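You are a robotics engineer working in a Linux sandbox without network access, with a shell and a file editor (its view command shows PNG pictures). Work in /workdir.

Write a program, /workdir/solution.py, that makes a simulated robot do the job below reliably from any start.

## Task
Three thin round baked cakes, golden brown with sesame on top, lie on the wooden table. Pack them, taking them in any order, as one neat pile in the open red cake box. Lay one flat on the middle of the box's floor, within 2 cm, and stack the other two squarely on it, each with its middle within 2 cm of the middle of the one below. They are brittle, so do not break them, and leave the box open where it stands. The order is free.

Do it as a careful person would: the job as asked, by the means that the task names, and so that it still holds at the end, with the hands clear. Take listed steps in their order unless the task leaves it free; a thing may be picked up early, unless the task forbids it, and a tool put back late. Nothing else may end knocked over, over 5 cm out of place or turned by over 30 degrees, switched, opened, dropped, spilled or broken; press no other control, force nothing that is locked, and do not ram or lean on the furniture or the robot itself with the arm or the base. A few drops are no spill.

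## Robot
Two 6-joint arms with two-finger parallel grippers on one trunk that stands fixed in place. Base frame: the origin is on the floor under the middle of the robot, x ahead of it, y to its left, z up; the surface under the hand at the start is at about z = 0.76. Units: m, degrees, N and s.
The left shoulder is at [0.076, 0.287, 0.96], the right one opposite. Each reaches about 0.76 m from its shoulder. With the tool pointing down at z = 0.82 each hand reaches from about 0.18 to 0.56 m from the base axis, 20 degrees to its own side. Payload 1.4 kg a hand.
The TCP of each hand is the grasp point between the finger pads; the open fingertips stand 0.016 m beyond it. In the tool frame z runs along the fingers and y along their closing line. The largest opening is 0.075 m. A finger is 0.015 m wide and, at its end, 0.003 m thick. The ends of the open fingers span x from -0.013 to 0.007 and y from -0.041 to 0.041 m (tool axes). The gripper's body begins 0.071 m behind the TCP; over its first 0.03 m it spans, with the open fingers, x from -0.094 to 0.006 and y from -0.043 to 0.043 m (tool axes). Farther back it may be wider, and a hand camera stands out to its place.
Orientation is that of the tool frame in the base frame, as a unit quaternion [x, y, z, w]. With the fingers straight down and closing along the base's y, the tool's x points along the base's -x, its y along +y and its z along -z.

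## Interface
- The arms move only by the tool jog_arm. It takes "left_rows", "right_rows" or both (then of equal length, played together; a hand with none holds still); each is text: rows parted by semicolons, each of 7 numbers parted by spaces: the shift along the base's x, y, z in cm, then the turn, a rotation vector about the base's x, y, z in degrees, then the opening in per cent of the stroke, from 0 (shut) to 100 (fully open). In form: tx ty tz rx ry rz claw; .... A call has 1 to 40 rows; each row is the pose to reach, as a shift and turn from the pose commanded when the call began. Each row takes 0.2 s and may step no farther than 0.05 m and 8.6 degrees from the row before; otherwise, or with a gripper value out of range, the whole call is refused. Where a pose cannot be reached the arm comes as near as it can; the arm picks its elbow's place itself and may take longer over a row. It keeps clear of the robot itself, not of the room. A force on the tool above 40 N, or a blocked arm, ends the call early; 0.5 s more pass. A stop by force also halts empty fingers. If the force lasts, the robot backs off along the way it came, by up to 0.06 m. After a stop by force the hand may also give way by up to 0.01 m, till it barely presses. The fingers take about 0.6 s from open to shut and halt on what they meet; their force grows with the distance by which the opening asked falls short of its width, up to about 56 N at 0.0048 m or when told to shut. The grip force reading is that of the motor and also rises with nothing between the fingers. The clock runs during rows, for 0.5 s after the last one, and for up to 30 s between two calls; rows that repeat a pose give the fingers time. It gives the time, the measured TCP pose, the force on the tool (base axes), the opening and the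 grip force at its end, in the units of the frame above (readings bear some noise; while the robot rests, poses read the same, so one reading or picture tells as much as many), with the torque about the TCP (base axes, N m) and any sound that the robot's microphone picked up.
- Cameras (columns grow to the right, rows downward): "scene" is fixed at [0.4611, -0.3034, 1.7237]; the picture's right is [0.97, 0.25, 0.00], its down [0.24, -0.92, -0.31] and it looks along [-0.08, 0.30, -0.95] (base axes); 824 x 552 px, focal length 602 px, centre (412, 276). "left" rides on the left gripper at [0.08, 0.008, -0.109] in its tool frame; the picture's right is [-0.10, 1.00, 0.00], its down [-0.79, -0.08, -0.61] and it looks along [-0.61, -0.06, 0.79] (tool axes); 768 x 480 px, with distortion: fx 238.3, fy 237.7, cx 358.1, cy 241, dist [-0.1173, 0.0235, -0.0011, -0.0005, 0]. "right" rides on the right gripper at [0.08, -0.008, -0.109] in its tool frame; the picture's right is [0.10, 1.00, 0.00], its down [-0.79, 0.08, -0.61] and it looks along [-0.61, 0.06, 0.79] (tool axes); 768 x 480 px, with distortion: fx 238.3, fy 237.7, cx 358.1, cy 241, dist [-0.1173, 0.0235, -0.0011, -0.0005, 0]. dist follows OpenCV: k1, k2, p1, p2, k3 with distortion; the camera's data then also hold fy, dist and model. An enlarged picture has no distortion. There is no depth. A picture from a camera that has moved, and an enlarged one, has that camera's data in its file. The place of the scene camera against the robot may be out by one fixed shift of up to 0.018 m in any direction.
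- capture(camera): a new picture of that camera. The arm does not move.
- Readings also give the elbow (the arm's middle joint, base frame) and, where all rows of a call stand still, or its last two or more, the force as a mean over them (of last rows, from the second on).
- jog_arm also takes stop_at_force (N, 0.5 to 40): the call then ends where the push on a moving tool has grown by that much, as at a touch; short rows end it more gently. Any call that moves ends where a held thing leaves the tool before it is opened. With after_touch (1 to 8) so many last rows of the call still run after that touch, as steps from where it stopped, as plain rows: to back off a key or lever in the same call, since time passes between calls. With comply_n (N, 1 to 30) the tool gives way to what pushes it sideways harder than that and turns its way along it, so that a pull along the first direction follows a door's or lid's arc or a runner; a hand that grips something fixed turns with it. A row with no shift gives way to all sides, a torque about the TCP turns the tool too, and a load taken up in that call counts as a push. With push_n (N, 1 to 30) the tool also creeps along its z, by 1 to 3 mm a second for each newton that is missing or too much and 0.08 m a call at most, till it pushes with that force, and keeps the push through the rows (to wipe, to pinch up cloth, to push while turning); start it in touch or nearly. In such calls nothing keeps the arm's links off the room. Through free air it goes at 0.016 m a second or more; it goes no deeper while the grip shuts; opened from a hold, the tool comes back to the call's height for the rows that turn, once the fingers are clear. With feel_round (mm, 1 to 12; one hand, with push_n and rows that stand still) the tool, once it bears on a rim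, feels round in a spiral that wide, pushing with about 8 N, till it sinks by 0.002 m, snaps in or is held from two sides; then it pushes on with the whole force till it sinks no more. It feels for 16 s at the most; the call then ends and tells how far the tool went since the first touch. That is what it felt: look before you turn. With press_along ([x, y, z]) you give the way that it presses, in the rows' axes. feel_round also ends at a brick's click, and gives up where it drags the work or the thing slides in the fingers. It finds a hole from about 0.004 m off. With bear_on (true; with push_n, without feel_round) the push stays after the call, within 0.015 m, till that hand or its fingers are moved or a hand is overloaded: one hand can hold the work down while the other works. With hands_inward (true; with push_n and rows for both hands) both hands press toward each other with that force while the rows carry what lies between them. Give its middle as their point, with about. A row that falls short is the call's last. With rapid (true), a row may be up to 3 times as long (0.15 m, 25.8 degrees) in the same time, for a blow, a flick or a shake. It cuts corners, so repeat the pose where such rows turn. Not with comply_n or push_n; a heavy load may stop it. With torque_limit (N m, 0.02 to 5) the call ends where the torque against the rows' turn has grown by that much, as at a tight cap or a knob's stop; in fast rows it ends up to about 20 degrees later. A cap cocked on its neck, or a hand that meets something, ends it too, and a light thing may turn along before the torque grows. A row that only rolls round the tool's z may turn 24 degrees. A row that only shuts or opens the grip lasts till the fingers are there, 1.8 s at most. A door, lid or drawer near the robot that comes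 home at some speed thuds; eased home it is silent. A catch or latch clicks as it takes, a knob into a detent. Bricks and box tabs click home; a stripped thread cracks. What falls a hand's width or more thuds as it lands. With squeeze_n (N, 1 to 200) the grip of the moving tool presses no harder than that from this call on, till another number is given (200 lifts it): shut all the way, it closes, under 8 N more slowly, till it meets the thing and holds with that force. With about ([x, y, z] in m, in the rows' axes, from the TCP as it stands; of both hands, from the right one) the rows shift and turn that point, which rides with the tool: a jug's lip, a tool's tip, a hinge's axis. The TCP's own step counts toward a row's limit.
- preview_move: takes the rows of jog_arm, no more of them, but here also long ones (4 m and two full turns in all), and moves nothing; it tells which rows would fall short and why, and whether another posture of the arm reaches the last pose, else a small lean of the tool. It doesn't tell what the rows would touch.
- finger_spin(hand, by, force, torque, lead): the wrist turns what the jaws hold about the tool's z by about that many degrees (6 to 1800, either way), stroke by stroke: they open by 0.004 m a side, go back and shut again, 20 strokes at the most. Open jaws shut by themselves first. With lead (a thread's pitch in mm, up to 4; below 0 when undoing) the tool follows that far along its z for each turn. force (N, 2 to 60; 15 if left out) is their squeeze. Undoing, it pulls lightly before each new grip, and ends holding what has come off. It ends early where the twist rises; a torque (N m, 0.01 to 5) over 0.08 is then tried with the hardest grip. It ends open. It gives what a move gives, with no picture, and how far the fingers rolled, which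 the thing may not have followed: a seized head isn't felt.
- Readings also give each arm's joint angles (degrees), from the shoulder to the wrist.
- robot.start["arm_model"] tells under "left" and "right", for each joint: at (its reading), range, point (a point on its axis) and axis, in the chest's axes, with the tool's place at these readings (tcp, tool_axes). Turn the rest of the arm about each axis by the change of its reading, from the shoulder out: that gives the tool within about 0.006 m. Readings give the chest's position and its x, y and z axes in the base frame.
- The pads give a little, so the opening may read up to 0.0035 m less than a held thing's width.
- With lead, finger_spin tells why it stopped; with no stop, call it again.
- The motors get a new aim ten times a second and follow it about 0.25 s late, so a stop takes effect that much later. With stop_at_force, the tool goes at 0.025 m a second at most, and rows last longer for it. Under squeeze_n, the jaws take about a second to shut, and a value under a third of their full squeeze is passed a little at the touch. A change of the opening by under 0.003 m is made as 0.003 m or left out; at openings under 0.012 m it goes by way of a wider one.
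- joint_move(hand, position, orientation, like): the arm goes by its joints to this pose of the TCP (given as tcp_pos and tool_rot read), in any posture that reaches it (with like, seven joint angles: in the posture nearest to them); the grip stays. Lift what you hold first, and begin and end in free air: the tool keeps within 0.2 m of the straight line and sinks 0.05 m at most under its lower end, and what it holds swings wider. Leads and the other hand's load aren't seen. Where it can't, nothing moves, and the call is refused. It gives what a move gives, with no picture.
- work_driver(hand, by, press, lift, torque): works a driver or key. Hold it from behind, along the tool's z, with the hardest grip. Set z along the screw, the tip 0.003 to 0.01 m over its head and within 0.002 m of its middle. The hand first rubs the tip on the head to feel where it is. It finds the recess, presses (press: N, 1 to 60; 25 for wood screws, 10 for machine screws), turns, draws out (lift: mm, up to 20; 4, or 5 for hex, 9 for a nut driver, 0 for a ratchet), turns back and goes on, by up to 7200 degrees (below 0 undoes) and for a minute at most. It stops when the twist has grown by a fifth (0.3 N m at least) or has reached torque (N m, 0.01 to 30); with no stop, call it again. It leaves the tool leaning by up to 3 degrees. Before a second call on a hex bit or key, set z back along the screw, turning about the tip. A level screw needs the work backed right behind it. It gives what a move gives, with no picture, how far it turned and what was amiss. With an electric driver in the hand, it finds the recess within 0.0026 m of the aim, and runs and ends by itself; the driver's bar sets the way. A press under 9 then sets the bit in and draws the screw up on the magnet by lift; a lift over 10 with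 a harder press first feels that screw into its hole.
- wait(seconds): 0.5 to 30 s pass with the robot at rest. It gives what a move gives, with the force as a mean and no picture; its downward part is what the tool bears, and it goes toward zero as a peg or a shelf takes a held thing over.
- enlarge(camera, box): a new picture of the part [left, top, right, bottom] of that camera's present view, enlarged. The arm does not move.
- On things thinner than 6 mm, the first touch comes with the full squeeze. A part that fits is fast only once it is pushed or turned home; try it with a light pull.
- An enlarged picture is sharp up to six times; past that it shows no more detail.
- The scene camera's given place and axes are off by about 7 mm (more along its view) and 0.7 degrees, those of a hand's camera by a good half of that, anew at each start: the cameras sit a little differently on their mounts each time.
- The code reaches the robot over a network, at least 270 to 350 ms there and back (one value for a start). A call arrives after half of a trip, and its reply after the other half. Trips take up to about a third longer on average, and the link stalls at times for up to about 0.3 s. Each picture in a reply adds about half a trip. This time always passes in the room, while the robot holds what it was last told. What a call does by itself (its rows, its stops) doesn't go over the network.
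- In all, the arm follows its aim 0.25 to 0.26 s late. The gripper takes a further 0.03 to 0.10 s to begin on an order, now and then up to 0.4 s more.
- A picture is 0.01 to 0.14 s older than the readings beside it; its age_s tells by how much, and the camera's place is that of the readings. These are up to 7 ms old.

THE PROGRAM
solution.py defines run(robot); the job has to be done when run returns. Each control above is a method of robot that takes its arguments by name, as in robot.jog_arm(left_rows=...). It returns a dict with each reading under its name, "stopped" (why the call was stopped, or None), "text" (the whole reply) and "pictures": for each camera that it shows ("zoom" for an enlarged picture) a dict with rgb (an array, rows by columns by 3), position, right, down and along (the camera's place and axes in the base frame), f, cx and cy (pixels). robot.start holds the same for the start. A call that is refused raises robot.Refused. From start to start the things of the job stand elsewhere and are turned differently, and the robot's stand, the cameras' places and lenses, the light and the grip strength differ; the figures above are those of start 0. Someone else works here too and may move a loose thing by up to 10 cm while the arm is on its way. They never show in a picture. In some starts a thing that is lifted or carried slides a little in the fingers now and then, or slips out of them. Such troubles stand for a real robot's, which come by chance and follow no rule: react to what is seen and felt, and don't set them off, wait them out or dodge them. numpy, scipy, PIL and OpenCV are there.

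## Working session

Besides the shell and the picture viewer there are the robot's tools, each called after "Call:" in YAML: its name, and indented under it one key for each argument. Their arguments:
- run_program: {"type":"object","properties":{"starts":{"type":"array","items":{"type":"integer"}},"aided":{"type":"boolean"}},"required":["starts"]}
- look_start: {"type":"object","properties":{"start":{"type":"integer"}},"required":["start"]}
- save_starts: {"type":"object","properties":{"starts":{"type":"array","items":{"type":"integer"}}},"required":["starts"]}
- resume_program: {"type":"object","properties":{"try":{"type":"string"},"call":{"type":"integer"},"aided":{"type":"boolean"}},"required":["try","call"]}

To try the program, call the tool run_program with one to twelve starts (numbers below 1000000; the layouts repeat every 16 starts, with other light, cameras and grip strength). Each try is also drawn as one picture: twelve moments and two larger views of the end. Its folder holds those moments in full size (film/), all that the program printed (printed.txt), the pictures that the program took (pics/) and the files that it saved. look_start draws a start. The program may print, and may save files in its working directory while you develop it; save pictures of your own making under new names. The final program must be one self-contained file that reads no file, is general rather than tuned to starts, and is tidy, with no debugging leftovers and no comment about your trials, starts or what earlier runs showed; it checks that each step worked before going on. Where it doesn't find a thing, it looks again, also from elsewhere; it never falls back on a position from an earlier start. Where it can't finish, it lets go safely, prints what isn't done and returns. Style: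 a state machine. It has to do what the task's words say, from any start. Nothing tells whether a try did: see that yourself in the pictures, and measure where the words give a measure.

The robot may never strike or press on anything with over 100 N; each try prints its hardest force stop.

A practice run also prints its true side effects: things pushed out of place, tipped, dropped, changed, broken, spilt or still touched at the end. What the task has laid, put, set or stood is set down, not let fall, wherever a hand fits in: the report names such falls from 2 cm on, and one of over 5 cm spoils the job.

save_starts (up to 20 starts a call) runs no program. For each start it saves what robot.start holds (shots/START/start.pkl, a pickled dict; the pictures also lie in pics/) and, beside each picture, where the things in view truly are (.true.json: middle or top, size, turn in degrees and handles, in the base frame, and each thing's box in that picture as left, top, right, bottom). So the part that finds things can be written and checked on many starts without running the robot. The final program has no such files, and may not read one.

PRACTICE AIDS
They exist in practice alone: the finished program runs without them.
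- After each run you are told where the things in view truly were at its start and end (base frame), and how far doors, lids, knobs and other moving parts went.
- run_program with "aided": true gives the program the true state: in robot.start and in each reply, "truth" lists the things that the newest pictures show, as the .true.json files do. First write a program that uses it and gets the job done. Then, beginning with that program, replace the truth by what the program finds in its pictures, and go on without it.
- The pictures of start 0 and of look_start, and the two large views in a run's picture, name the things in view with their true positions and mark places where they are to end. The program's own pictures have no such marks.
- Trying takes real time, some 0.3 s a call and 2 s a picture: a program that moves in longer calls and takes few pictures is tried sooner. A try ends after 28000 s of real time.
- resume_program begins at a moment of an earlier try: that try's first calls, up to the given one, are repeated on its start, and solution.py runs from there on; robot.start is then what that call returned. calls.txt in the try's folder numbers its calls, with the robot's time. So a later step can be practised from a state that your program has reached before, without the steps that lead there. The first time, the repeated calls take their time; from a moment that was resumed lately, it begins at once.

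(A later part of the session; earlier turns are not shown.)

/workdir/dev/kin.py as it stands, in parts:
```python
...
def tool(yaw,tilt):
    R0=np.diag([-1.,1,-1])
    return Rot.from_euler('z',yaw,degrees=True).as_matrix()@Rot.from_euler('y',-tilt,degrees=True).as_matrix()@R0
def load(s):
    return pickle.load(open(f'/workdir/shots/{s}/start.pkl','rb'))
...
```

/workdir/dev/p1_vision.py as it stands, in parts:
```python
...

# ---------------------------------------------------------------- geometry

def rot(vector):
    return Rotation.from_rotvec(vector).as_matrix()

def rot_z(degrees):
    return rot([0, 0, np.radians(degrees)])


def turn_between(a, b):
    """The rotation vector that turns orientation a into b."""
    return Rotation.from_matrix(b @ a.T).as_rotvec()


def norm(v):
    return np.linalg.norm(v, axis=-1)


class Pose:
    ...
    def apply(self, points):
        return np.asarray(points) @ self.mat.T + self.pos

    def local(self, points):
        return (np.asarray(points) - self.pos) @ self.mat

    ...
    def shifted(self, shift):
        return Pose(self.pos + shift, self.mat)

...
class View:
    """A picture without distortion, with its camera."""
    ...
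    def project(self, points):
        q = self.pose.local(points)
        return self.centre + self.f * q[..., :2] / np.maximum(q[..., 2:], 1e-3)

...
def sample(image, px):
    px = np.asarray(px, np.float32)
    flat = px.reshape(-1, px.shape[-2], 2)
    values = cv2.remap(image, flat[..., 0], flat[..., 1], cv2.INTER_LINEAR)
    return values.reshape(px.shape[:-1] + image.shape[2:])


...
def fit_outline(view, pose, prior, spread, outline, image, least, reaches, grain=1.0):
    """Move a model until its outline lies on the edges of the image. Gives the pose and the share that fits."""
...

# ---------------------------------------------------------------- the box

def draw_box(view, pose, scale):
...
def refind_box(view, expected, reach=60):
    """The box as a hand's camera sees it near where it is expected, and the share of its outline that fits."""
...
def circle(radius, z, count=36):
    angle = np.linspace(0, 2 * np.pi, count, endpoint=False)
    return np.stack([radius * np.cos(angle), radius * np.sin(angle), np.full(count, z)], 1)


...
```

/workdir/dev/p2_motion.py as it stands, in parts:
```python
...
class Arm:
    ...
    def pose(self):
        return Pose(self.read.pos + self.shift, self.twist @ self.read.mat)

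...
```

```bash
cd /workdir; cat dev/p2_motion.py; cat dev/p9_log.py; cat dev/e1.py
```

```text
# ---------------------------------------------------------------- the hand and its room

def hand_pose(pos, heading, tilt):
    """The fingers point down, tilted towards the heading; they close along a level line."""
    return Pose(pos, rot_z(heading) @ rot([0, -np.radians(tilt), 0]) @ np.diag([-1.0, 1.0, -1.0]))


def hand_spheres(side):
    """Spheres (x, y, z, radius) in the tool frame that cover the open hand and its camera."""
    spheres = []
    for z, back, y, radius in [(0.012, -0.004, 0.039, 0.004), (0.0, -0.012, 0.041, 0.005),
                               (-0.012, -0.024, 0.0425, 0.0065), (-0.025, -0.036, 0.0445, 0.008),
                               (-0.04, -0.046, 0.047, 0.01), (-0.055, -0.06, 0.05, 0.012),
                               (-0.07, -0.083, 0.051, 0.013)]:
        spheres += [(x, s * y, z, radius) for x in np.linspace(back, 0.007 - radius, 4) for s in (-1, 1)]
    spheres += [(x, y, -0.085, 0.018) for x in np.linspace(-0.078, -0.012, 4) for y in np.linspace(-0.033, 0.033, 4)]
    spheres += [(-0.044, 0, -0.11, 0.034), (-0.075, 0, -0.105, 0.022), (-0.044, 0, -0.135, 0.034)]
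    y = 0.008 if side == "left" else -0.008
    spheres += [(x, y, -0.12, 0.007) for x in np.arange(-0.01, 0.075, 0.01)] + [(0.087, y, -0.118, 0.015)]
    return np.array(spheres)


def face_distance(points, face):
    middle, sides = face.mean(0), np.array([face[1] - face[0], face[3] - face[0]])
    axes = sides / norm(sides)[:, None]
    local = np.abs((points - middle) @ np.vstack([axes, np.cross(*axes)]).T)
    return norm(np.maximum(local - np.append(norm(sides) / 2, 0), 0))


def box_gap(box, points, radii):
    local = box.local(points)
    return min((face_distance(local, face) - radii).min() for face in WALLS + LID)


def cake_gap(cake, points, radii):
    offset = points - cake
    aside, above = norm(offset[..., :2]) - CAKE_R, offset[..., 2] - CAKE_H
    return (np.hypot(np.maximum(aside, 0), np.maximum(above, 0)) - radii).min()


def between(a, b, share):
    return Pose(a.pos + share * (b.pos - a.pos), rot(share * turn_between(a.mat, b.mat)) @ a.mat)


def distance(a, b):
    """How far apart two poses are, a radian counting as 0.25 m."""
    return max(norm(b.pos - a.pos), 0.25 * norm(turn_between(a.mat, b.mat)))


def steps(poses, stride):
    """Evenly spaced poses along a chain of poses, without the first."""
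    out = []
    for a, b in zip(poses, poses[1:]):
        count = int(np.ceil(distance(a, b) / stride))
        out += [between(a, b, (k + 1) / count) for k in range(count)]
    return out or [poses[-1]]


class Arm:
    """One arm. Its readings and the world differ by an error that its camera measures."""

    def __init__(self, robot, side):
        self.robot, self.side = robot, side
        self.sign = 1 if side == "left" else -1
        self.spheres = hand_spheres(side)
        model = robot.start["arm_model"][side]
        chest = Pose(robot.start["chest position"], np.array(robot.start["chest axes"]).T)
        base, shoulder, _, elbow, pitch, swing, roll = np.array(model["point"])
        axis = np.array(model["axis"][6])
        wrist = roll + axis * np.dot(swing - roll, axis)
        self.base = chest.apply([base[0], base[1], shoulder[2]])
        self.links = norm((shoulder - base)[:2]), norm(elbow - shoulder), norm(pitch - elbow), norm(wrist - pitch)
        self.wrist = np.array(model["tool_axes"]) @ (wrist - model["tcp"])
        self.shift, self.twist = np.zeros(3), np.eye(3)
        self.opening = 100
        self.take(robot.start)
        self.aim = self.read

    def take(self, reply):
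        self.reply = reply
        self.read = Pose(reply[self.side + "_tcp_pos"], Rotation.from_quat(reply[self.side + "_tool_rot"]).as_matrix())
        self.width = reply[self.side + "_gripper_width"]

    @property
    def pose(self):
        return Pose(self.read.pos + self.shift, self.twist @ self.read.mat)

    def as_read(self, pose):
        return Pose(pose.pos - self.shift, self.twist.T @ pose.mat)

    def bearing(self, point):
        offset = point - self.shift - self.base
        return np.degrees(np.arctan2(offset[1], offset[0]))

    def posture(self, pose):
        """The reach to spare at this pose (below 0: out of reach), and the spheres of the hand and the forearm."""
        read = self.as_read(pose)
        offset, upper, fore, neck = self.links
        wrist = read.apply(self.wrist)
        out = (wrist - self.base) * (1, 1, 0)
        out /= norm(out)
        across = np.cross((0, 0, 1), out)
        swing = read.mat[:, 2] @ across
        link = read.mat[:, 2] - swing * across
        link /= norm(link)
        front = np.cross(link, across)
        pitch, shoulder = wrist - neck * link, self.base + offset * out
        span = norm(pitch - shoulder)
        line = (pitch - shoulder) / span
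        part = min(upper, (upper ** 2 - fore ** 2 + span ** 2) / (2 * span))
        elbow = shoulder + part * line + np.sqrt(max(upper ** 2 - part ** 2, 0)) * np.cross(line, across)
        bend = np.arccos(np.clip((pitch - elbow) @ link / norm(pitch - elbow), -1, 1))
        roll = np.arccos(np.clip(-read.mat[:, 0] @ front, -1, 1))
        camera = read.apply(self.spheres[-1, :3])
        spare = min(upper + fore - span, span - 0.12, 0.1 * (np.radians(100) - bend), 0.1 * (np.radians(112) - roll),
                    0.1 * (0.95 - abs(swing)), max(camera[0] - 0.18, camera[2] - 0.92, abs(camera[1]) - 0.46))
        links = np.array([wrist, wrist + 0.04 * front, pitch] + [pitch + k * (elbow - pitch) for k in (0.2, 0.4, 0.6)])
        points = np.vstack([pose.apply(self.spheres[:, :3]), links + self.shift])
        return spare, points, np.r_[self.spheres[:, 3], 0.04, 0.045, 0.05, 0.04, 0.04, 0.04]

    def jog(self, aims, rest=0, **options):
        """Play these poses, given as read. True if the arm followed them."""
        aims = list(aims) + [aims[-1]] * rest
        for first in range(0, len(aims), 40):
            batch = aims[first:first + 40]
            rows = [np.r_[100 * (a.pos - self.aim.pos), np.degrees(turn_between(self.aim.mat, a.mat)), self.opening]
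                    for a in batch]
            text = ";".join(" ".join(f"{v:.3f}" for v in row) for row in rows)
            self.take(self.robot.jog_arm(**{self.side + "_rows": text}, **options))
            self.aim = batch[-1]
            LOG('jog', self, len(batch), options)
            if self.reply["stopped"] or distance(self.aim, self.read) > 0.025:
                self.aim = self.read
                return False
        return True

    def move(self, *poses, stride=0.025, **options):
        return self.jog(steps([self.aim] + [self.as_read(p) for p in poses], stride), **options)

    def settle(self, pose, within=0.0015, tries=4):
        """Go to a near pose and make up for the joints' friction."""
        goal = self.as_read(pose)
        for _ in range(tries):
            miss = np.r_[goal.pos - self.read.pos, turn_between(self.read.mat, goal.mat)]
            if norm(miss[:3]) < within and norm(miss[3:]) < 10 * within:
                return True
            if not self.jog(steps([self.aim, self.aim.nudged(miss)], 0.012), rest=1):
                return False
        return norm(goal.pos - self.read.pos) < 3 * within

    def grip(self, opening, **options):
        self.opening = opening
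        return self.jog([self.aim], rest=2, **options)


import pickle, json
def LOG(kind, *a):
    if kind == 'jog':
        arm, n, options = a; o = arm.reply; s = arm.side
        extra = [l for l in o['text'].split('\n') if not l.startswith(('t:', 'left_', 'right_', 'chest', 'left joints', 'right joints', 'truth'))]
        print('  t%.1f %s n%d' % (o['t'], s[0], n), 'read', np.round(arm.read.pos, 4), 'lag', np.round(1000 * (arm.read.pos - arm.aim.pos), 1), np.round(np.degrees(turn_between(arm.aim.mat, arm.read.mat)), 1),
              'F', o[s + '_ft_force'], 'w', arm.width, o[s + '_finger_force'], options or '', extra or '')


def run(robot):
    arms = {s: Arm(robot, s) for s in ('left', 'right')}
    tr = robot.start['truth']; tr = tr['things'] if isinstance(tr, dict) else tr
    th = [t for t in tr if t['name'] == 'cake box' and 'top' in t][0]
    box = Pose([*th['top'][:2], 0.76], rot_z(th['yaw']))
    cakes = [np.array([*t['centre'][:2], 0.76]) for t in tr if t['name'] == 'baked cake']
    park = lambda a: hand_pose([0.27, a.sign * 0.52, 1.0], a.sign * 40, 15)
    for a in arms.values(): a.move(park(a))
    data = []
    for a in arms.values():
        goals = []
        for c in sorted(cakes, key=lambda c: -a.sign * c[1]):
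            to_box = np.degrees(np.arctan2(*(box.pos - c)[1::-1]))
            for hd, tilt, back, z in [(a.bearing(c), 45, 0.0, 0.93), (a.bearing(c), 45, 0.0, 0.87), (a.bearing(c), 45, 0.0, 0.82), (0.5 * (a.bearing(c) + to_box), 45, 0, 0.82), (to_box, 35, 0, 0.87)]:
                goals.append(hand_pose([c[0], c[1], z], hd, tilt))
        hd = a.bearing(box.pos)
        for back, z in [(0.2, 0.92), (0.12, 0.92), (0.06, 0.88), (0.02, 0.86)]:
            goals.append(hand_pose(box.pos - back * rot_z(hd)[:, 0] + [0, 0, z - 0.76], hd, 45))
        goals.append(hand_pose(box.pos - 0.22 * rot_z(hd)[:, 0] + [0, 0, 0.18], hd, 45))
        for g in goals:
            ok = True
            for p in steps([a.pose, g], 0.02):
                spare, pts, rad = a.posture(p)
                if spare < 0.005 or box_gap(box, pts, rad) < 0.02: ok = False
            if not ok: print('skip', g.pos, spare); continue
            a.move(g); a.settle(g)
            o = robot.capture(camera=a.side)
            data.append((a.side, a.reply, o['pictures'][a.side]))
        a.move(park(a))
    pickle.dump((robot.start, data), open('data.pkl', 'wb'))
```

```bash
cd /workdir; cat dev/kin.py dev/t11.py dev/t8.py dev/t3.py dev/mont.py dev/t6.py; cat shots/0/pics/*scene*.true.json | head -80; nproc; free -g
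```

```text
import numpy as np, pickle, json
from scipy.spatial.transform import Rotation as Rot
J=[0,1,3,4,5,6]
class Arm:
    def __init__(s,start,side):
        m=start['arm_model'][side]
        C=np.array(start['chest axes']).T; c=np.array(start['chest position'])
        s.at=np.radians(np.array(m['at'])[J]); s.rng=np.radians(np.array(m['range'])[J])
        s.pt=np.array(m['point'])[J]@C.T+c; ax=np.array(m['axis'])[J]@C.T; s.ax=ax/np.linalg.norm(ax,axis=1)[:,None]
        s.tcp=C@np.array(m['tcp'])+c; s.R=Rot.from_matrix(C@np.array(m['tool_axes']).T).as_matrix()
    def fk(s,q,full=False):
        R=np.eye(3); t=np.zeros(3); P=[];A=[]
        for i in range(6):
            P.append(R@s.pt[i]+t); A.append(R@s.ax[i])
            Q=Rot.from_rotvec(s.ax[i]*(q[i]-s.at[i])).as_matrix()
            t=t+R@(s.pt[i]-Q@s.pt[i]); R=R@Q
        p=R@s.tcp+t; Rt=R@s.R
        if full: return p,Rt,np.array(P),np.array(A)
        return p,Rt
    def ik(s,p,R,q0=None,it=80):
        q=(s.at if q0 is None else q0).copy()
        for _ in range(it):
            pp,RR,P,A=s.fk(q,True)
            e=np.r_[p-pp,0.2*Rot.from_matrix(R@RR.T).as_rotvec()]
            if np.linalg.norm(e)<1e-5: break
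            Jm=np.vstack([np.cross(A,pp-P).T,0.2*A.T])
            dq=Jm.T@np.linalg.solve(Jm@Jm.T+1e-4*np.eye(6),e)
            dq*=min(1,0.3/np.abs(dq).max())
            q=np.clip(q+dq,s.rng[:,0],s.rng[:,1]); q[2]=max(q[2],np.radians(15))
        return q,np.linalg.norm(e)
def tool(yaw,tilt):
    R0=np.diag([-1.,1,-1])
    return Rot.from_euler('z',yaw,degrees=True).as_matrix()@Rot.from_euler('y',-tilt,degrees=True).as_matrix()@R0
def load(s):
    return pickle.load(open(f'/workdir/shots/{s}/start.pkl','rb'))
def truth(s,c='scene'):
    return json.load(open(f'/workdir/shots/{s}/pics/000_{c}.true.json'))['things']
from p1_vision import *
import pickle,sys
np.set_printoptions(precision=1,suppress=True,linewidth=200)
for run in sys.argv[1:]:
    start,data=pickle.load(open(f'../runs/{run}/data.pkl','rb'))
    tr=start['truth']; tr=tr['things'] if isinstance(tr,dict) else tr
    th=[t for t in tr if t['name']=='cake box' and 'top' in t][0]; box=Pose([*th['top'][:2],0.76],rot_z(th['yaw']))
    out=[]
    for side,o,pic in data:
        v=View(pic); b,sh=refind_box(v,box)
        read=Pose(o[side+'_tcp_pos'],Rotation.from_quat(o[side+'_tool_rot']).as_matrix())
        true=Pose(box.apply(b.local(read.pos)),box.mat@b.mat.T@read.mat)
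        e=np.degrees(turn_between(read.mat,true.mat))
        out.append((side,o,true.pos,true.mat,sh))
        if run==sys.argv[1]: print(side[0],np.round(read.pos*100).astype(int),np.round(np.array(o[side+'_joint angles'])[[0,1,3,4,5,6]]).astype(int),'sh %.2f'%sh,'dp',1000*(true.pos-read.pos),'w',e,'tool',e@read.mat)
    pickle.dump((start['arm_model'],out),open(f'err_{run}.pkl','wb'))
from kin import load,truth
from p1_vision import *
from t3 import pic
def show(v,pose,size=380):
    pts,n,res,w=fit_outline.last
    px=v.project(pose.apply(pts)); c=px.mean(0); r=np.ptp(px,axis=0).max()*0.62; k=size/(2*r)
    M=np.array([[k,0,-k*(c[0]-r)],[0,k,-k*(c[1]-r)]])
    out=[]
    for src in (v.rgb,np.dstack([(v.gold-.35)/.35*255]*3)):
        im=cv2.warpAffine(src,M,(size,size),flags=cv2.INTER_CUBIC).clip(0,255).astype(np.uint8)
        for u,nn,rr,ww in zip(px,n,res,w):
            cv2.circle(im,tuple(np.round(k*(u-c+r)).astype(int)),1,(0,255,0),-1)
            if ww>0.3: cv2.circle(im,tuple(np.round(k*(u+nn*rr-c+r)).astype(int)),1,(0,80,255),-1)
        out.append(im)
    return np.vstack(out)
if __name__=='__main__':
    ims=[]
    for s in (2,10):
        v=View(load(s)['pictures']['scene']); b=find_box(v)
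        t=[t for t in truth(s) if t['name']=='baked cake'][1]['box']
        p,sh=fit_cake(v,Pose(v.on_level([(t[0]+t[2])/2,(t[1]+t[3])/2],b.pos[2]+0.008)-[0,0,.008]),np.array([.01,.01,.002,.01,.01,.01])); print(sh); ims.append(show(v,p))
    for n,c in (('002_zoom',[490,360]),('023_zoom',[340,152])):
        v=View(pic('../runs/003_start0/pics/'+n))
        if n=='002_zoom': c=[390,358]
        p,sh=fit_cake(v,Pose(v.on_level(c,0.768)-[0,0,.008]),np.array([.01,.01,.02,.1,.1,.01]),(20,14,10,7,5,3,2,2)); print(sh,p.pos,p.lean); ims.append(show(v,p))
    cv2.imwrite('../pics/a.png',np.hstack(ims)[...,::-1])
from kin import load,truth
from vis import *
import json
def boxtruth(s):
    th=[t for t in truth(s) if t['name']=='cake box' and 'top' in t][0]
    return Pose([*th['top'][:2],0.76],rot([0,0,np.radians(th['yaw'])]))
def pic(path):
    p=json.load(open(path+'.json')); p['rgb']=cv2.imread(path+'.png')[...,::-1].copy(); return p
if __name__=='__main__':
    F=box_faces(); ims=[]
    sig=np.array([.03,.03,.02,.02,.02,.1])
    for path,sg,sh in [('../runs/003_start0/pics/001_zoom',sig,[-.005,-.025,0]),('../runs/003_start0/pics/015_right',np.array([.03,.03,.02,.1,.1,.1]),[0,0,0]),('../runs/003_start0/pics/007_left',np.array([.03,.03,.02,.1,.1,.1]),[0,0,0])]:
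        v=View(pic(path)); p=boxtruth(0); p.pos+=sh
        p,q,(pts,n,res,w)=refine_box(v,p,sg,F,(30,20,12,8,5,3,3,2))
        print(p.pos,Rotation.from_matrix(p.mat).as_euler('ZYX',degrees=True),q)
        im=v.rgb.astype(np.uint8).copy()
        for u,ww,r in zip(v.project(p.apply(pts)),w,res): cv2.circle(im,tuple(np.round(u).astype(int)),1,(0,255,0) if ww and abs(r)<1.2 else (0,0,255),-1)
        ims.append(cv2.resize(im,(824,520))); ims.append(cv2.resize(np.dstack([redness(v.rgb)*255]*3).astype(np.uint8),(824,520)))
    cv2.imwrite('../pics/a.png',np.vstack([np.hstack(ims[i:i+2]) for i in (0,2)])[...,::-1])
import sys
from PIL import Image
out=sys.argv[1]; cols=int(sys.argv[2]); w=int(sys.argv[3]); fs=sys.argv[4:]
ims=[Image.open(f).convert('RGB') for f in fs]
ims=[i.resize((w,int(i.height*w/i.width)),Image.LANCZOS) for i in ims]
h=max(i.height for i in ims)
M=Image.new('RGB',(cols*w,h*((len(ims)+cols-1)//cols)))
for k,i in enumerate(ims): M.paste(i,((k%cols)*w,(k//cols)*h))
M.save(out)
from kin import load,truth
from p1_vision import *
import time
T=[];Fp=[]
for s in range(56):
    d=load(s); v=View(d['pictures']['scene']); t0=time.time()
    b=find_box(v); tr=truth(s); th=[t for t in tr if t['name']=='cake box' and 'top' in t][0]
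    t1=time.time()
    if b is None: print(s,'NO BOX',find_box.last); continue
    find_cakes.log.clear()
    cs=find_cakes(v,b.pos[2],np.array([0.55,0]),(0.35,0.6),np.array([.01,.01,.002,.01,.01,.01]),most=12)
    off=b.pos[:2]-th['top'][:2]
    tc=np.array([t['centre'][:2] for t in tr if t['name']=='baked cake'])
    er=[np.round(1000*norm(tc+off-c.pos[:2]).min()).item() for c in cs]
    for p,*r in find_cakes.log: (T if norm(tc+off-p.pos[:2]).min()<0.015 else Fp).append([s]+r)
    print(s,np.round(off*1000),round((b.pos[2]-.76)*1000),round((b.heading-th['yaw']+180)%360-180,1),np.round(find_box.last,2),er,end=' | ' if s%2==0 else '\n')
T=np.array(T);Fp=np.array(Fp); np.set_printoptions(precision=3,suppress=True)
print(len(T),np.percentile(T[:,1:],[0,3,10,50,100],axis=0)); print(np.percentile(Fp[:,1:],[0,50,90,99,100],axis=0))
print(Fp[np.argsort(-Fp[:,1])[:8]]); print(T[np.argsort(T[:,1])[:8]]); print(t1-t0,time.time()-t1)
{"time_s": 0.0, "things": [{"name": "baked cake", "centre": [0.354, 0.189, 0.768], "size": [0.068, 0.068, 0.016], "yaw": -10.0, "tilt": 0, "foot_top_z": [0.76, 0.776], "box": [400, 172, 439, 208]}, {"name": "cake box", "top": [0.581, 0.028, 0.761], "size": [0.182, 0.162], "yaw": -149.0}, {"name": "baked cake", "centre": [0.357, 0.083, 0.768], "size": [0.068, 0.068, 0.016], "yaw": -22.0, "tilt": 0, "foot_top_z": [0.76, 0.776], "box": [386, 224, 426, 263]}, {"name": "baked cake", "centre": [0.359, -0.318, 0.768], "size": [0.068, 0.068, 0.016], "yaw": -102.0, "tilt": 0, "foot_top_z": [0.76, 0.776], "box": [318, 458, 365, 507]}, {"name": "cake box lid", "centre": [0.631, -0.056, 0.903], "moves": "turns", "axis": [0.86, 0.51, 0.0], "pivot": [0.625, -0.045, 0.81], "now": 98.1, "shut_open": [0.0, 105.0], "box": [495, 302, 658, 364]}, {"name": "cake box", "centre":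 [0.581, 0.028, 0.785], "size": [0.19, 0.17, 0.05], "yaw": -149.0, "tilt": 0, "foot_top_z": [0.76, 0.81], "box": [458, 233, 606, 369]}]}2
               total        used        free      shared  buff/cache   available
Mem:               3           0           3           0           0           3
Swap:              0           0           0
```

View /workdir/start0/pics/000_scene.png

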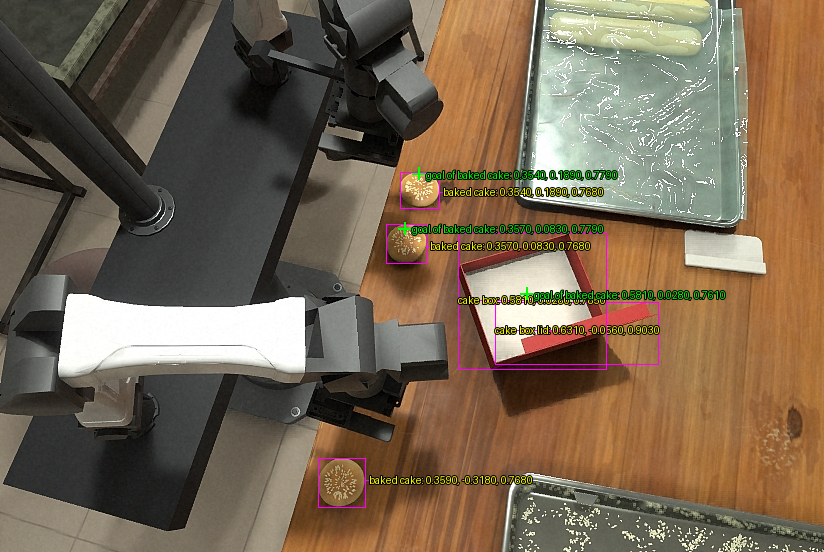

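```bash
cd /workdir/dev; cat > t12.py <<'E'
from p1_vision import *
import pickle
start,data=pickle.load(open('../runs/008_start15/data.pkl','rb'))
ims=[]
for k in (1,2,17):
    side,o,pic=data[k]
    v=View(pic); read=Pose(o[side+'_tcp_pos'],Rotation.from_quat(o[side+'_tool_rot']).as_matrix())
    print(side,read.pos,read.local(v.pose.pos),pic.keys())
    im=v.rgb.astype(np.uint8)
    c=v.project(read.pos).astype(int); print(c)
    K=4; x0,y0=c[0]-120,c[1]-50
    big=cv2.resize(im[y0:y0+110,x0:x0+240],None,fx=K,fy=K,interpolation=cv2.INTER_CUBIC)
    for s in (-1,1):
        for p in [(0.007,s*0.0375,0.016),(0.007,s*0.041,0.016),(-0.007,s*0.0375,0.016),(0.007,s*0.0375,0),(0.007,s*0.0375,-0.02)]:
            u=(v.project(read.apply(p))-(x0,y0)+0.5)*K-0.5
            cv2.circle(big,tuple(np.round(u).astype(int)),2,(0,255,0),-1)
    ims.append(big)
cv2.imwrite('../pics/a.png',np.vstack(ims)[...,::-1])
E
python3 t12.py; ls ../runs/003_start0/pics | tr '\n' ' '
```

```text
left [0.3363 0.0408 0.8695] [ 0.0810157   0.00772789 -0.10887105] dict_keys(['position', 'right', 'down', 'along', 'f', 'cx', 'cy', 'fy', 'dist', 'model', 'age_s', 'rgb'])
[397 256]
left [0.3363 0.0407 0.8188] [ 0.08077793  0.00765299 -0.10869428] dict_keys(['position', 'right', 'down', 'along', 'f', 'cx', 'cy', 'fy', 'dist', 'model', 'age_s', 'rgb'])
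[397 256]
right [ 0.4827 -0.2827  0.8192] [ 0.07974721 -0.00710657 -0.10969776] dict_keys(['position', 'right', 'down', 'along', 'f', 'cx', 'cy', 'fy', 'dist', 'model', 'age_s', 'rgb'])
[396 253]
000_left.json 000_left.png 000_right.json 000_right.png 000_scene.json 000_scene.png 001_zoom.json 001_zoom.png 002_zoom.json 002_zoom.png 004_zoom.json 004_zoom.png 007_left.json 007_left.png 008_right.json 008_right.png 009_zoom.json 009_zoom.png 011_left.json 011_left.png 015_right.json 015_right.png 018_right.json 018_right.png 020_right.json 020_right.png 022_right.json 022_right.png 023_zoom.json 023_zoom.png 
```

View /workdir/pics/a.png

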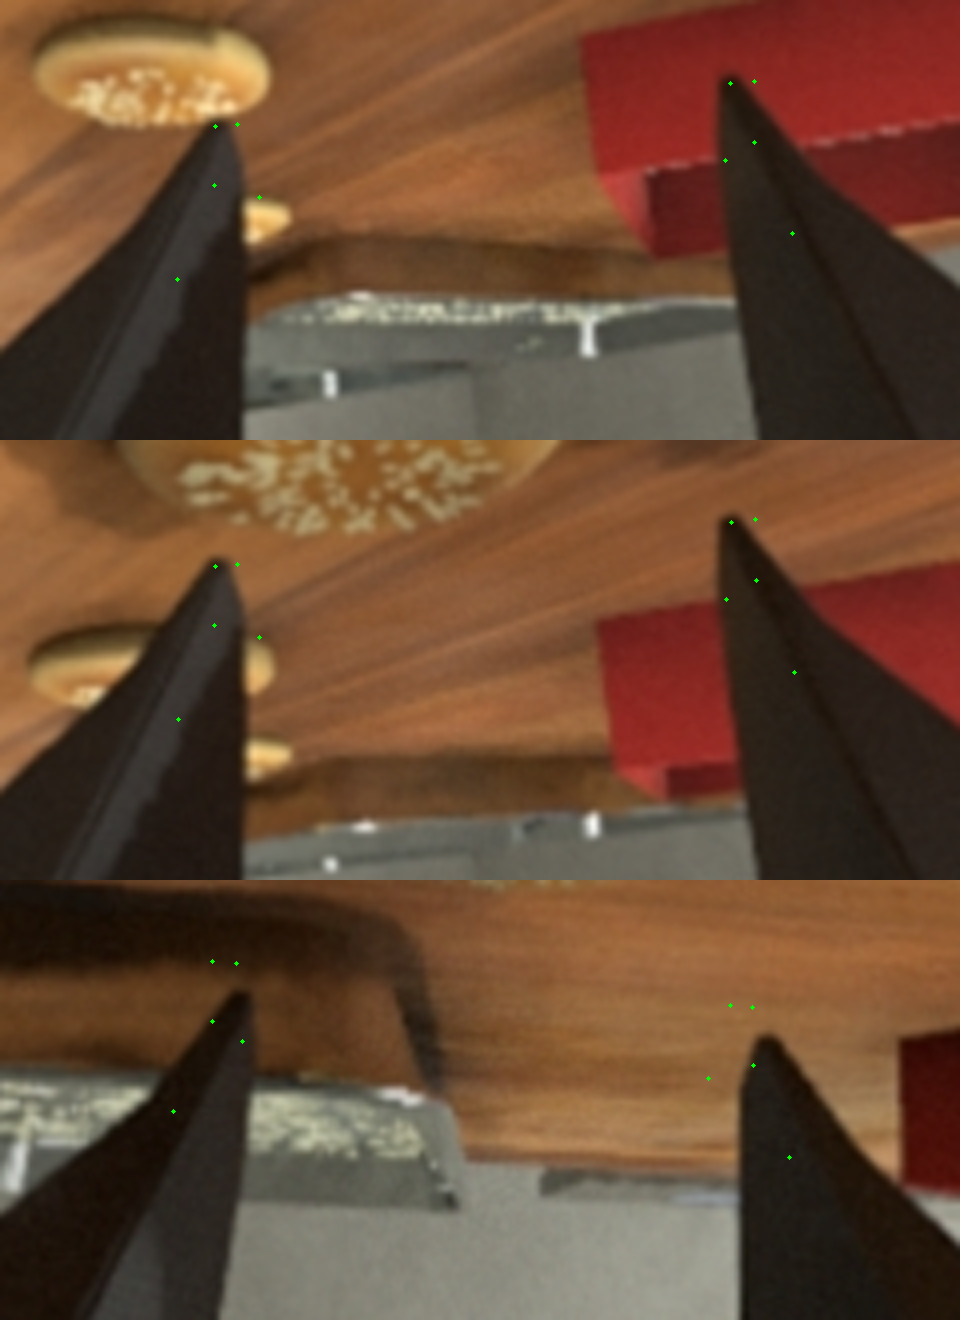

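```bash
cd /workdir/dev; cat > t13.py <<'E'
from p1_vision import *
from kin import load
import pickle
np.set_printoptions(precision=1,suppress=True,linewidth=200)
TIP=np.array([(0.007,0.0430,0.000),(0.007,0.0400,0.016),(0.007,0.0375,0.016),(-0.007,0.0375,0.016),(-0.015,0.0375,0.000)])
def finger_outline(view,pose):
    P=[];N=[]
    for s in (-1,1):
        line=TIP*(1,s,1)
        for p,q in zip(line,line[1:]):
            n=max(2,int(norm(q-p)/0.0012))
            P.append(p+((np.arange(n)+0.5)/n)[:,None]*(q-p))
            d=np.diff(view.project(pose.apply([p,q])),axis=0)[0]
            N.append(np.tile(s*d[::-1]*(1,-1)/norm(d),(n,1)))
    return np.vstack(P),np.vstack(N)
def fit_fingers(view,read):
    image=view.light/(view.light+70)
    P,N=finger_outline(view,read); px=view.project(read.apply(P))
    sh=np.mgrid[-20:21,-20:21].reshape(2,-1).T[:,None]
    fall=sample(image,px+sh-2*N)-sample(image,px+sh+2*N)
    best=sh[np.argmax(np.minimum(fall,0.12).mean(1)),0]
    start=read.shifted(view.pose.mat[:,:2]@best*view.pose.local(read.apply([0,0,0.012]))[2]/view.f)
    return fit_outline(view,start,read,np.array([.02,.02,.02,1e-4,1e-4,1e-4]),finger_outline,image,0.06,(4,3,2,2))
if __name__=='__main__':
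    res={'left':[],'right':[]}; ims=[]
    for s in range(56):
        d=load(s)
        for side in res:
            v=View(d['pictures'][side]); read=Pose(d[side+'_tcp_pos'],Rotation.from_quat(d[side+'_tool_rot']).as_matrix())
            p,sh=fit_fingers(v,read)
            if sh>0.8: res[side].append((read.local(p.pos)*1000,fit_outline.last[2],sh))
    for side,r in res.items():
        m=np.array([x[0] for x in r]); print(side,len(r),m.mean(0),m.std(0),np.abs(m).max(0)); print(np.median([x[1] for x in r],axis=0))
    for run in (0,9,15):
        start,data=pickle.load(open(f'../runs/008_start{run}/data.pkl','rb'))
        out={'left':[],'right':[]}
        for side,o,pic in data:
            v=View(pic); read=Pose(o[side+'_tcp_pos'],Rotation.from_quat(o[side+'_tool_rot']).as_matrix())
            p,sh=fit_fingers(v,read); out[side].append(np.r_[read.local(p.pos)*1000,sh*100])
        for side,m in out.items():
            m=np.array(m); print(run,side,np.median(m,0),m.std(0),m[:,3].min())
E
python3 t13.py
```

```text
left 55 [-0.  -0.6 -2.1] [3.3 1.9 3.9] [10.1  6.   9.7]
[ 0.1  0.1  0.1  0.1  0.1  0.1  0.  -0.   0.  -0.  -0.1 -0.1 -0.1 -0.5 -0.5  0.2  0.  -0.2 -0.2 -0.3 -0.3 -0.2 -0.1  0.2  0.6  1.   1.1  1.   0.8  0.6  0.5  0.4  0.2  0.1 -0.1 -0.3 -0.4 -0.6 -0.7
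 -0.8  0.2  0.2  0.1  0.1  0.2  0.2  0.1  0.2  0.1  0.1  0.1  0.1  0.1 -0.5 -0.7  0.2  0.2  0.2  0.1 -0.1 -0.1 -0.1 -0.   0.2  0.4  0.7  0.8  0.7  0.6  0.5  0.5  0.3  0.2  0.1  0.  -0.1 -0.3 -0.4
 -0.5 -0.6]
right 51 [-2.   1.1 -2.5] [3.2 2.4 3.8] [9.8 6.2 8.9]
[ 0.2  0.2  0.2  0.2  0.2  0.1  0.1  0.1  0.1  0.   0.   0.   0.  -0.5 -0.6  0.3  0.4  0.2  0.  -0.1 -0.2 -0.2 -0.1  0.   0.4  0.6  0.8  0.7  0.6  0.4  0.4  0.3  0.2  0.1 -0.  -0.2 -0.3 -0.4 -0.5
 -0.6  0.   0.   0.1  0.1  0.   0.1  0.1  0.1  0.   0.   0.  -0.   0.  -0.4 -0.4  0.1 -0.  -0.1 -0.1 -0.2 -0.3 -0.2 -0.1  0.2  0.6  1.   1.1  1.   0.9  0.7  0.5  0.4  0.2  0.  -0.1 -0.3 -0.4 -0.6
 -0.8 -0.9]
0 left [-3.4 -2.8  3.  97.5] [0.2 0.1 0.3 2.5] 91.25
0 right [ 0.1 -0.7 -0.1 90. ] [0.2 0.2 0.5 9.7] 67.5
9 left [ 0.9 -0.5 -4.2 97.5] [0.2 0.2 0.2 2.6] 92.5
9 right [-4.2  4.4 -4.3 91.2] [0.2 0.2 0.4 9. ] 67.5
15 left [ 0.8 -1.6 -0.3 96.2] [0.2 0.2 0.2 9.8] 66.25
15 right [-1.1  3.3 -6.9 92.5] [ 0.2  0.3  0.3 10. ] 71.25
```

```bash
cd /workdir/dev; python3 - <<'E'
s=open('p1_vision.py').read()
s=s.replace('''

# ---------------------------------------------------------------- geometry
''','''
# The outline of an open finger's end as the hand's camera sees it, in the tool frame.
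FINGER_END = np.array([(0.006, 0.0430, -0.002), (0.006, 0.0400, 0.014), (0.006, 0.0375, 0.014),
                       (-0.005, 0.0375, 0.0125), (-0.017, 0.0375, -0.002)])


# ---------------------------------------------------------------- geometry
''',1)
s=s.replace('''# ---------------------------------------------------------------- the box
''','''# ---------------------------------------------------------------- the fingers

def finger_outline(view, pose):
    """Points on the outline of both fingers' ends, with the normals that lead into the fingers."""
    points, normal = [], []
    for sign in (-1, 1):
        line = FINGER_END * (1, sign, 1)
        for p, q in zip(line, line[1:]):
            count = max(2, int(norm(q - p) / 0.0012))
            points.append(p + ((np.arange(count) + 0.5) / count)[:, None] * (q - p))
            along = np.diff(view.project(pose.apply([p, q])), axis=0)[0]
            normal.append(np.tile(sign * along[::-1] * (1, -1) / norm(along), (count, 1)))
    return np.vstack(points), np.vstack(normal)


def fit_fingers(view, tool):
    """The open hand as its own camera sees it, and the share of its outline that fits."""
    image = view.light / (view.light + 70)
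    points, normal = finger_outline(view, tool)
    shifts = np.mgrid[-24:25, -24:25].reshape(2, -1).T[:, None]
    px = view.project(tool.apply(points)) + shifts
    fall = sample(image, px - 2 * normal) - sample(image, px + 2 * normal)
    shift = shifts[np.argmax(np.minimum(fall, 0.12).mean(1)), 0]
    depth = view.pose.local(tool.apply(points.mean(0)))[2]
    start = tool.shifted(view.pose.mat[:, :2] @ shift * depth / view.f)
    spread = np.array([0.02, 0.02, 0.02, 1e-4, 1e-4, 1e-4])
    return fit_outline(view, start, tool, spread, finger_outline, image, 0.06, (4, 3, 2, 2))


# ---------------------------------------------------------------- the box
''',1)
open('p1_vision.py','w').write(s)
E
cat > t14.py <<'E'
from p1_vision import *
from kin import load
import pickle,sys
np.set_printoptions(precision=1,suppress=True,linewidth=200)
res={'left':[],'right':[]}
for s in range(56):
    d=load(s)
    for side in res:
        v=View(d['pictures'][side]); read=Pose(d[side+'_tcp_pos'],Rotation.from_quat(d[side+'_tool_rot']).as_matrix())
        p,sh=fit_fingers(v,read)
        if sh>0.8: res[side].append((read.local(p.pos)*1000,fit_outline.last[2],sh))
for side,r in res.items():
    m=np.array([x[0] for x in r]); print(side,len(r),m.mean(0),m.std(0),np.abs(m).max(0),np.mean([x[2] for x in r]))
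for run in (0,9,15):
    start,data=pickle.load(open(f'../runs/008_start{run}/data.pkl','rb'))
    tr=start['truth']; tr=tr['things'] if isinstance(tr,dict) else tr
    th=[t for t in tr if t['name']=='cake box' and 'top' in t][0]; box=Pose([*th['top'][:2],0.76],rot_z(th['yaw']))
    out=[]
    for side,o,pic in data:
        v=View(pic); read=Pose(o[side+'_tcp_pos'],Rotation.from_quat(o[side+'_tool_rot']).as_matrix())
        p,sh=fit_fingers(v,read); v.pose.pos-=p.pos-read.pos
        b,sh=refind_box(v,box)
        true=Pose(box.apply(b.local(read.pos)),box.mat@b.mat.T@read.mat)
        e=np.degrees(turn_between(read.mat,true.mat))
        out.append((side,o,true.pos,true.mat,sh))
        if run==0: print(side[0],np.round(read.pos*100).astype(int),np.round(np.array(o[side+'_joint angles'])[[0,1,3,4,5,6]]).astype(int),'sh %.2f'%sh,'dp',1000*(true.pos-read.pos),'w',e,'tool',e@read.mat)
    pickle.dump((start['arm_model'],out),open(f'err_008_start{run}.pkl','wb'))
E
python3 t14.py
```

```text
left 56 [ 0.8 -0.7  0.8] [3.4 1.9 4.1] [9.3 6.1 9. ] 0.9741300366300366
right 51 [-1.3  1.1  0.5] [3.2 2.4 3.9] [9.1 6.3 8.3] 0.9819004524886878
l [35 19 93] [ 21 -19 141  13  90   0] sh 0.89 dp [  1.2   8.8 -12.1] w [1.9 7.1 0.5] tool [ 0.2  7.3 -0.8]
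l [35 19 87] [ 21 -11 151  -5  90   0] sh 0.80 dp [ -0.6   7.5 -17.9] w [1.5 6.2 0.4] tool [ 0.2  6.3 -0.8]
l [35 19 82] [ 21   1 156 -22  90   0] sh 0.37 dp [ 40.6   6.2 -63.8] w [ -8.2  -3.2 -18.6] tool [17.7 -5.9  8.6]
l [35 19 82] [ 18   1 156 -22  83  -7] sh 0.53 dp [  8.4  62.2 -32.2] w [ -5.1   5.4 -11.7] tool [13.2  2.4  3.3]
l [35 19 87] [ 17  -4 139  12  80 -15] sh 0.70 dp [-3.3  8.5 -8.8] w [2.  6.9 1. ] tool [ 1.4  6.8 -2.2]
l [36  8 93] [ 36  -6 131  10  90   0] sh 0.87 dp [  6.2  14.2 -16.5] w [3.7 6.6 0.3] tool [ 0.4  7.5 -0.9]
l [36  8 87] [ 36   2 139  -6  90   0] sh 0.65 dp [  4.7  12.4 -17.5] w [3.8 6.3 0.7] tool [-0.   7.3 -1. ]
l [36  8 82] [ 36  12 144 -20  90   0] sh 0.51 dp [  3.5  11.5 -19.9] w [3.  5.7 0.9] tool [ 0.   6.4 -1.2]
l [36  8 82] [ 40  12 143 -19 100  10] sh 0.54 dp [  5.3  15.4 -20.3] w [3.1 5.5 0.6] tool [-0.7  6.3 -0.1]
l [36  8 87] [ 40   8 126  14 105  22] sh 0.58 dp [  2.   17.8 -11. ] w [4.1 6.4 0.4] tool [-2.2  7.1  1. ]
l [40 12 92] [ 28   0 128   7  90   0] sh 0.87 dp [  2.3  10.4 -16.1] w [2.7 6.9 0.2] tool [ 0.4  7.4 -0.7]
l [47  8 92] [ 28  16 108  10  90   0] sh 0.87 dp [  3.5  11.6 -17.6] w [2.7 6.7 0.6] tool [ 0.   7.2 -0.9]
l [53  6 88] [28 32 96  7 90  0] sh 0.71 dp [  4.7  13.8 -20.1] w [2.4 6.7 0.3] tool [ 0.5  7.  -0.9]
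l [56  4 86] [28 42 84  9 90  0] sh 0.70 dp [  4.5  15.1 -21.5] w [2.4 6.7 0.3] tool [ 0.5  7.  -0.9]
l [39 13 94] [ 27  -6 129  12  90   0] sh 0.90 dp [  2.7  10.  -15.1] w [2.8 7.  0.1] tool [ 0.5  7.4 -0.6]
r [ 36 -32  93] [ -4 -22 142  15  90   0] sh 0.88 dp [ 0.4 -2.1 11.6] w [ 1.5 -1.1 -2.6] tool [ 0.7 -1.   2.9]
r [ 36 -32  87] [ -3 -14 153  -4  90   0] sh 0.74 dp [-4.3 -1.3  4.9] w [ 1.9 -2.7 -2.7] tool [ 0.5 -2.5  3.3]
r [ 36 -32  82] [ -4  -2 159 -22  90   0] sh 0.87 dp [-4.7 -1.9  3.2] w [ 2.3 -2.4 -3.1] tool [ 0.4 -2.2  3.9]
r [ 36 -32  82] [-14   1 154 -12  62 -32] sh 0.80 dp [-8.2  2.9 -1.6] w [ 2.  -1.1 -3.7] tool [ 1.7 -1.9  3.5]
r [ 36 -32  87] [-14   4 129  35  57 -68] sh 0.72 dp [ -7.4 -11.2  12.6] w [-1.4 -0.3 -2.8] tool [2.5 1.  1.7]
r [36  8 93] [ 52  19 103  13  90   0] sh 0.87 dp [-5.3  2.4  5.7] w [ 2.   0.9 -2.8] tool [ 0.6 -1.   3.3]
r [36  8 87] [ 52  24 110   0  90   0] sh 0.85 dp [-7.1  0.9  6.5] w [ 1.9  1.  -2.6] tool [ 0.4 -1.   3.2]
r [36  8 82] [ 52  31 114 -10  90   0] sh 0.96 dp [-7.1  2.7  3. ] w [ 2.2  0.1 -2.5] tool [ 0.7 -1.6  2.8]
r [36  8 82] [ 59  34 106   2 117  30] sh 0.65 dp [-4.3  0.7  0.8] w [ 2.9 -1.  -2. ] tool [-0.3 -1.9  3.1]
r [36  8 87] [ 59  43  72  53 123  69] sh 0.71 dp [-6.4  7.1  3.8] w [ 3.6 -1.3 -2.6] tool [-1.7 -0.4  4.3]
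r [35 19 93] [59 38 75 22 90  0] sh 0.98 dp [-5.8 18.4  8.7] w [-0.   1.9 -4.7] tool [2.2 1.  4.5]
r [35 19 87] [59 41 83 11 90  0] sh 0.95 dp [-11.2  -0.   -1. ] w [ 2.2 -0.2 -1.8] tool [ 0.6 -2.   2. ]
r [35 19 82] [59 46 87  2 90  0] sh 1.00 dp [-7.3  2.2  1.2] w [ 2.1  0.5 -2.4] tool [ 0.6 -1.5  2.7]
r [35 19 82] [ 66  56  66  29 125  44] sh 0.66 dp [-3.6  0.7 -2.6] w [ 2.9 -1.1 -2.2] tool [-0.3 -1.7  3.4]
r [41 -8 92] [ 32   6 122   8  90   0] sh 0.79 dp [-3.6  3.9  8. ] w [ 1.7  0.2 -3.2] tool [ 1.2 -0.7  3.3]
r [48 -4 92] [ 32  22 101  12  90   0] sh 0.75 dp [-3.7  4.1  5. ] w [ 2.   0.  -2.7] tool [ 0.7 -1.   3.1]
r [53  0 88] [32 38 86 11 90  0] sh 0.72 dp [-4.9  4.2  3.4] w [ 2.  -0.1 -2.7] tool [ 0.7 -1.1  3.1]
r [56  2 86] [32 48 73 14 90  0] sh 0.66 dp [-5.   5.3  2. ] w [ 2.  -0.3 -3. ] tool [ 1.  -1.3  3.2]
r [39 -9 94] [ 32   0 123  12  90   0] sh 0.83 dp [-3.   3.7  8.5] w [ 1.7  0.2 -3.1] tool [ 1.1 -0.7  3.3]
```

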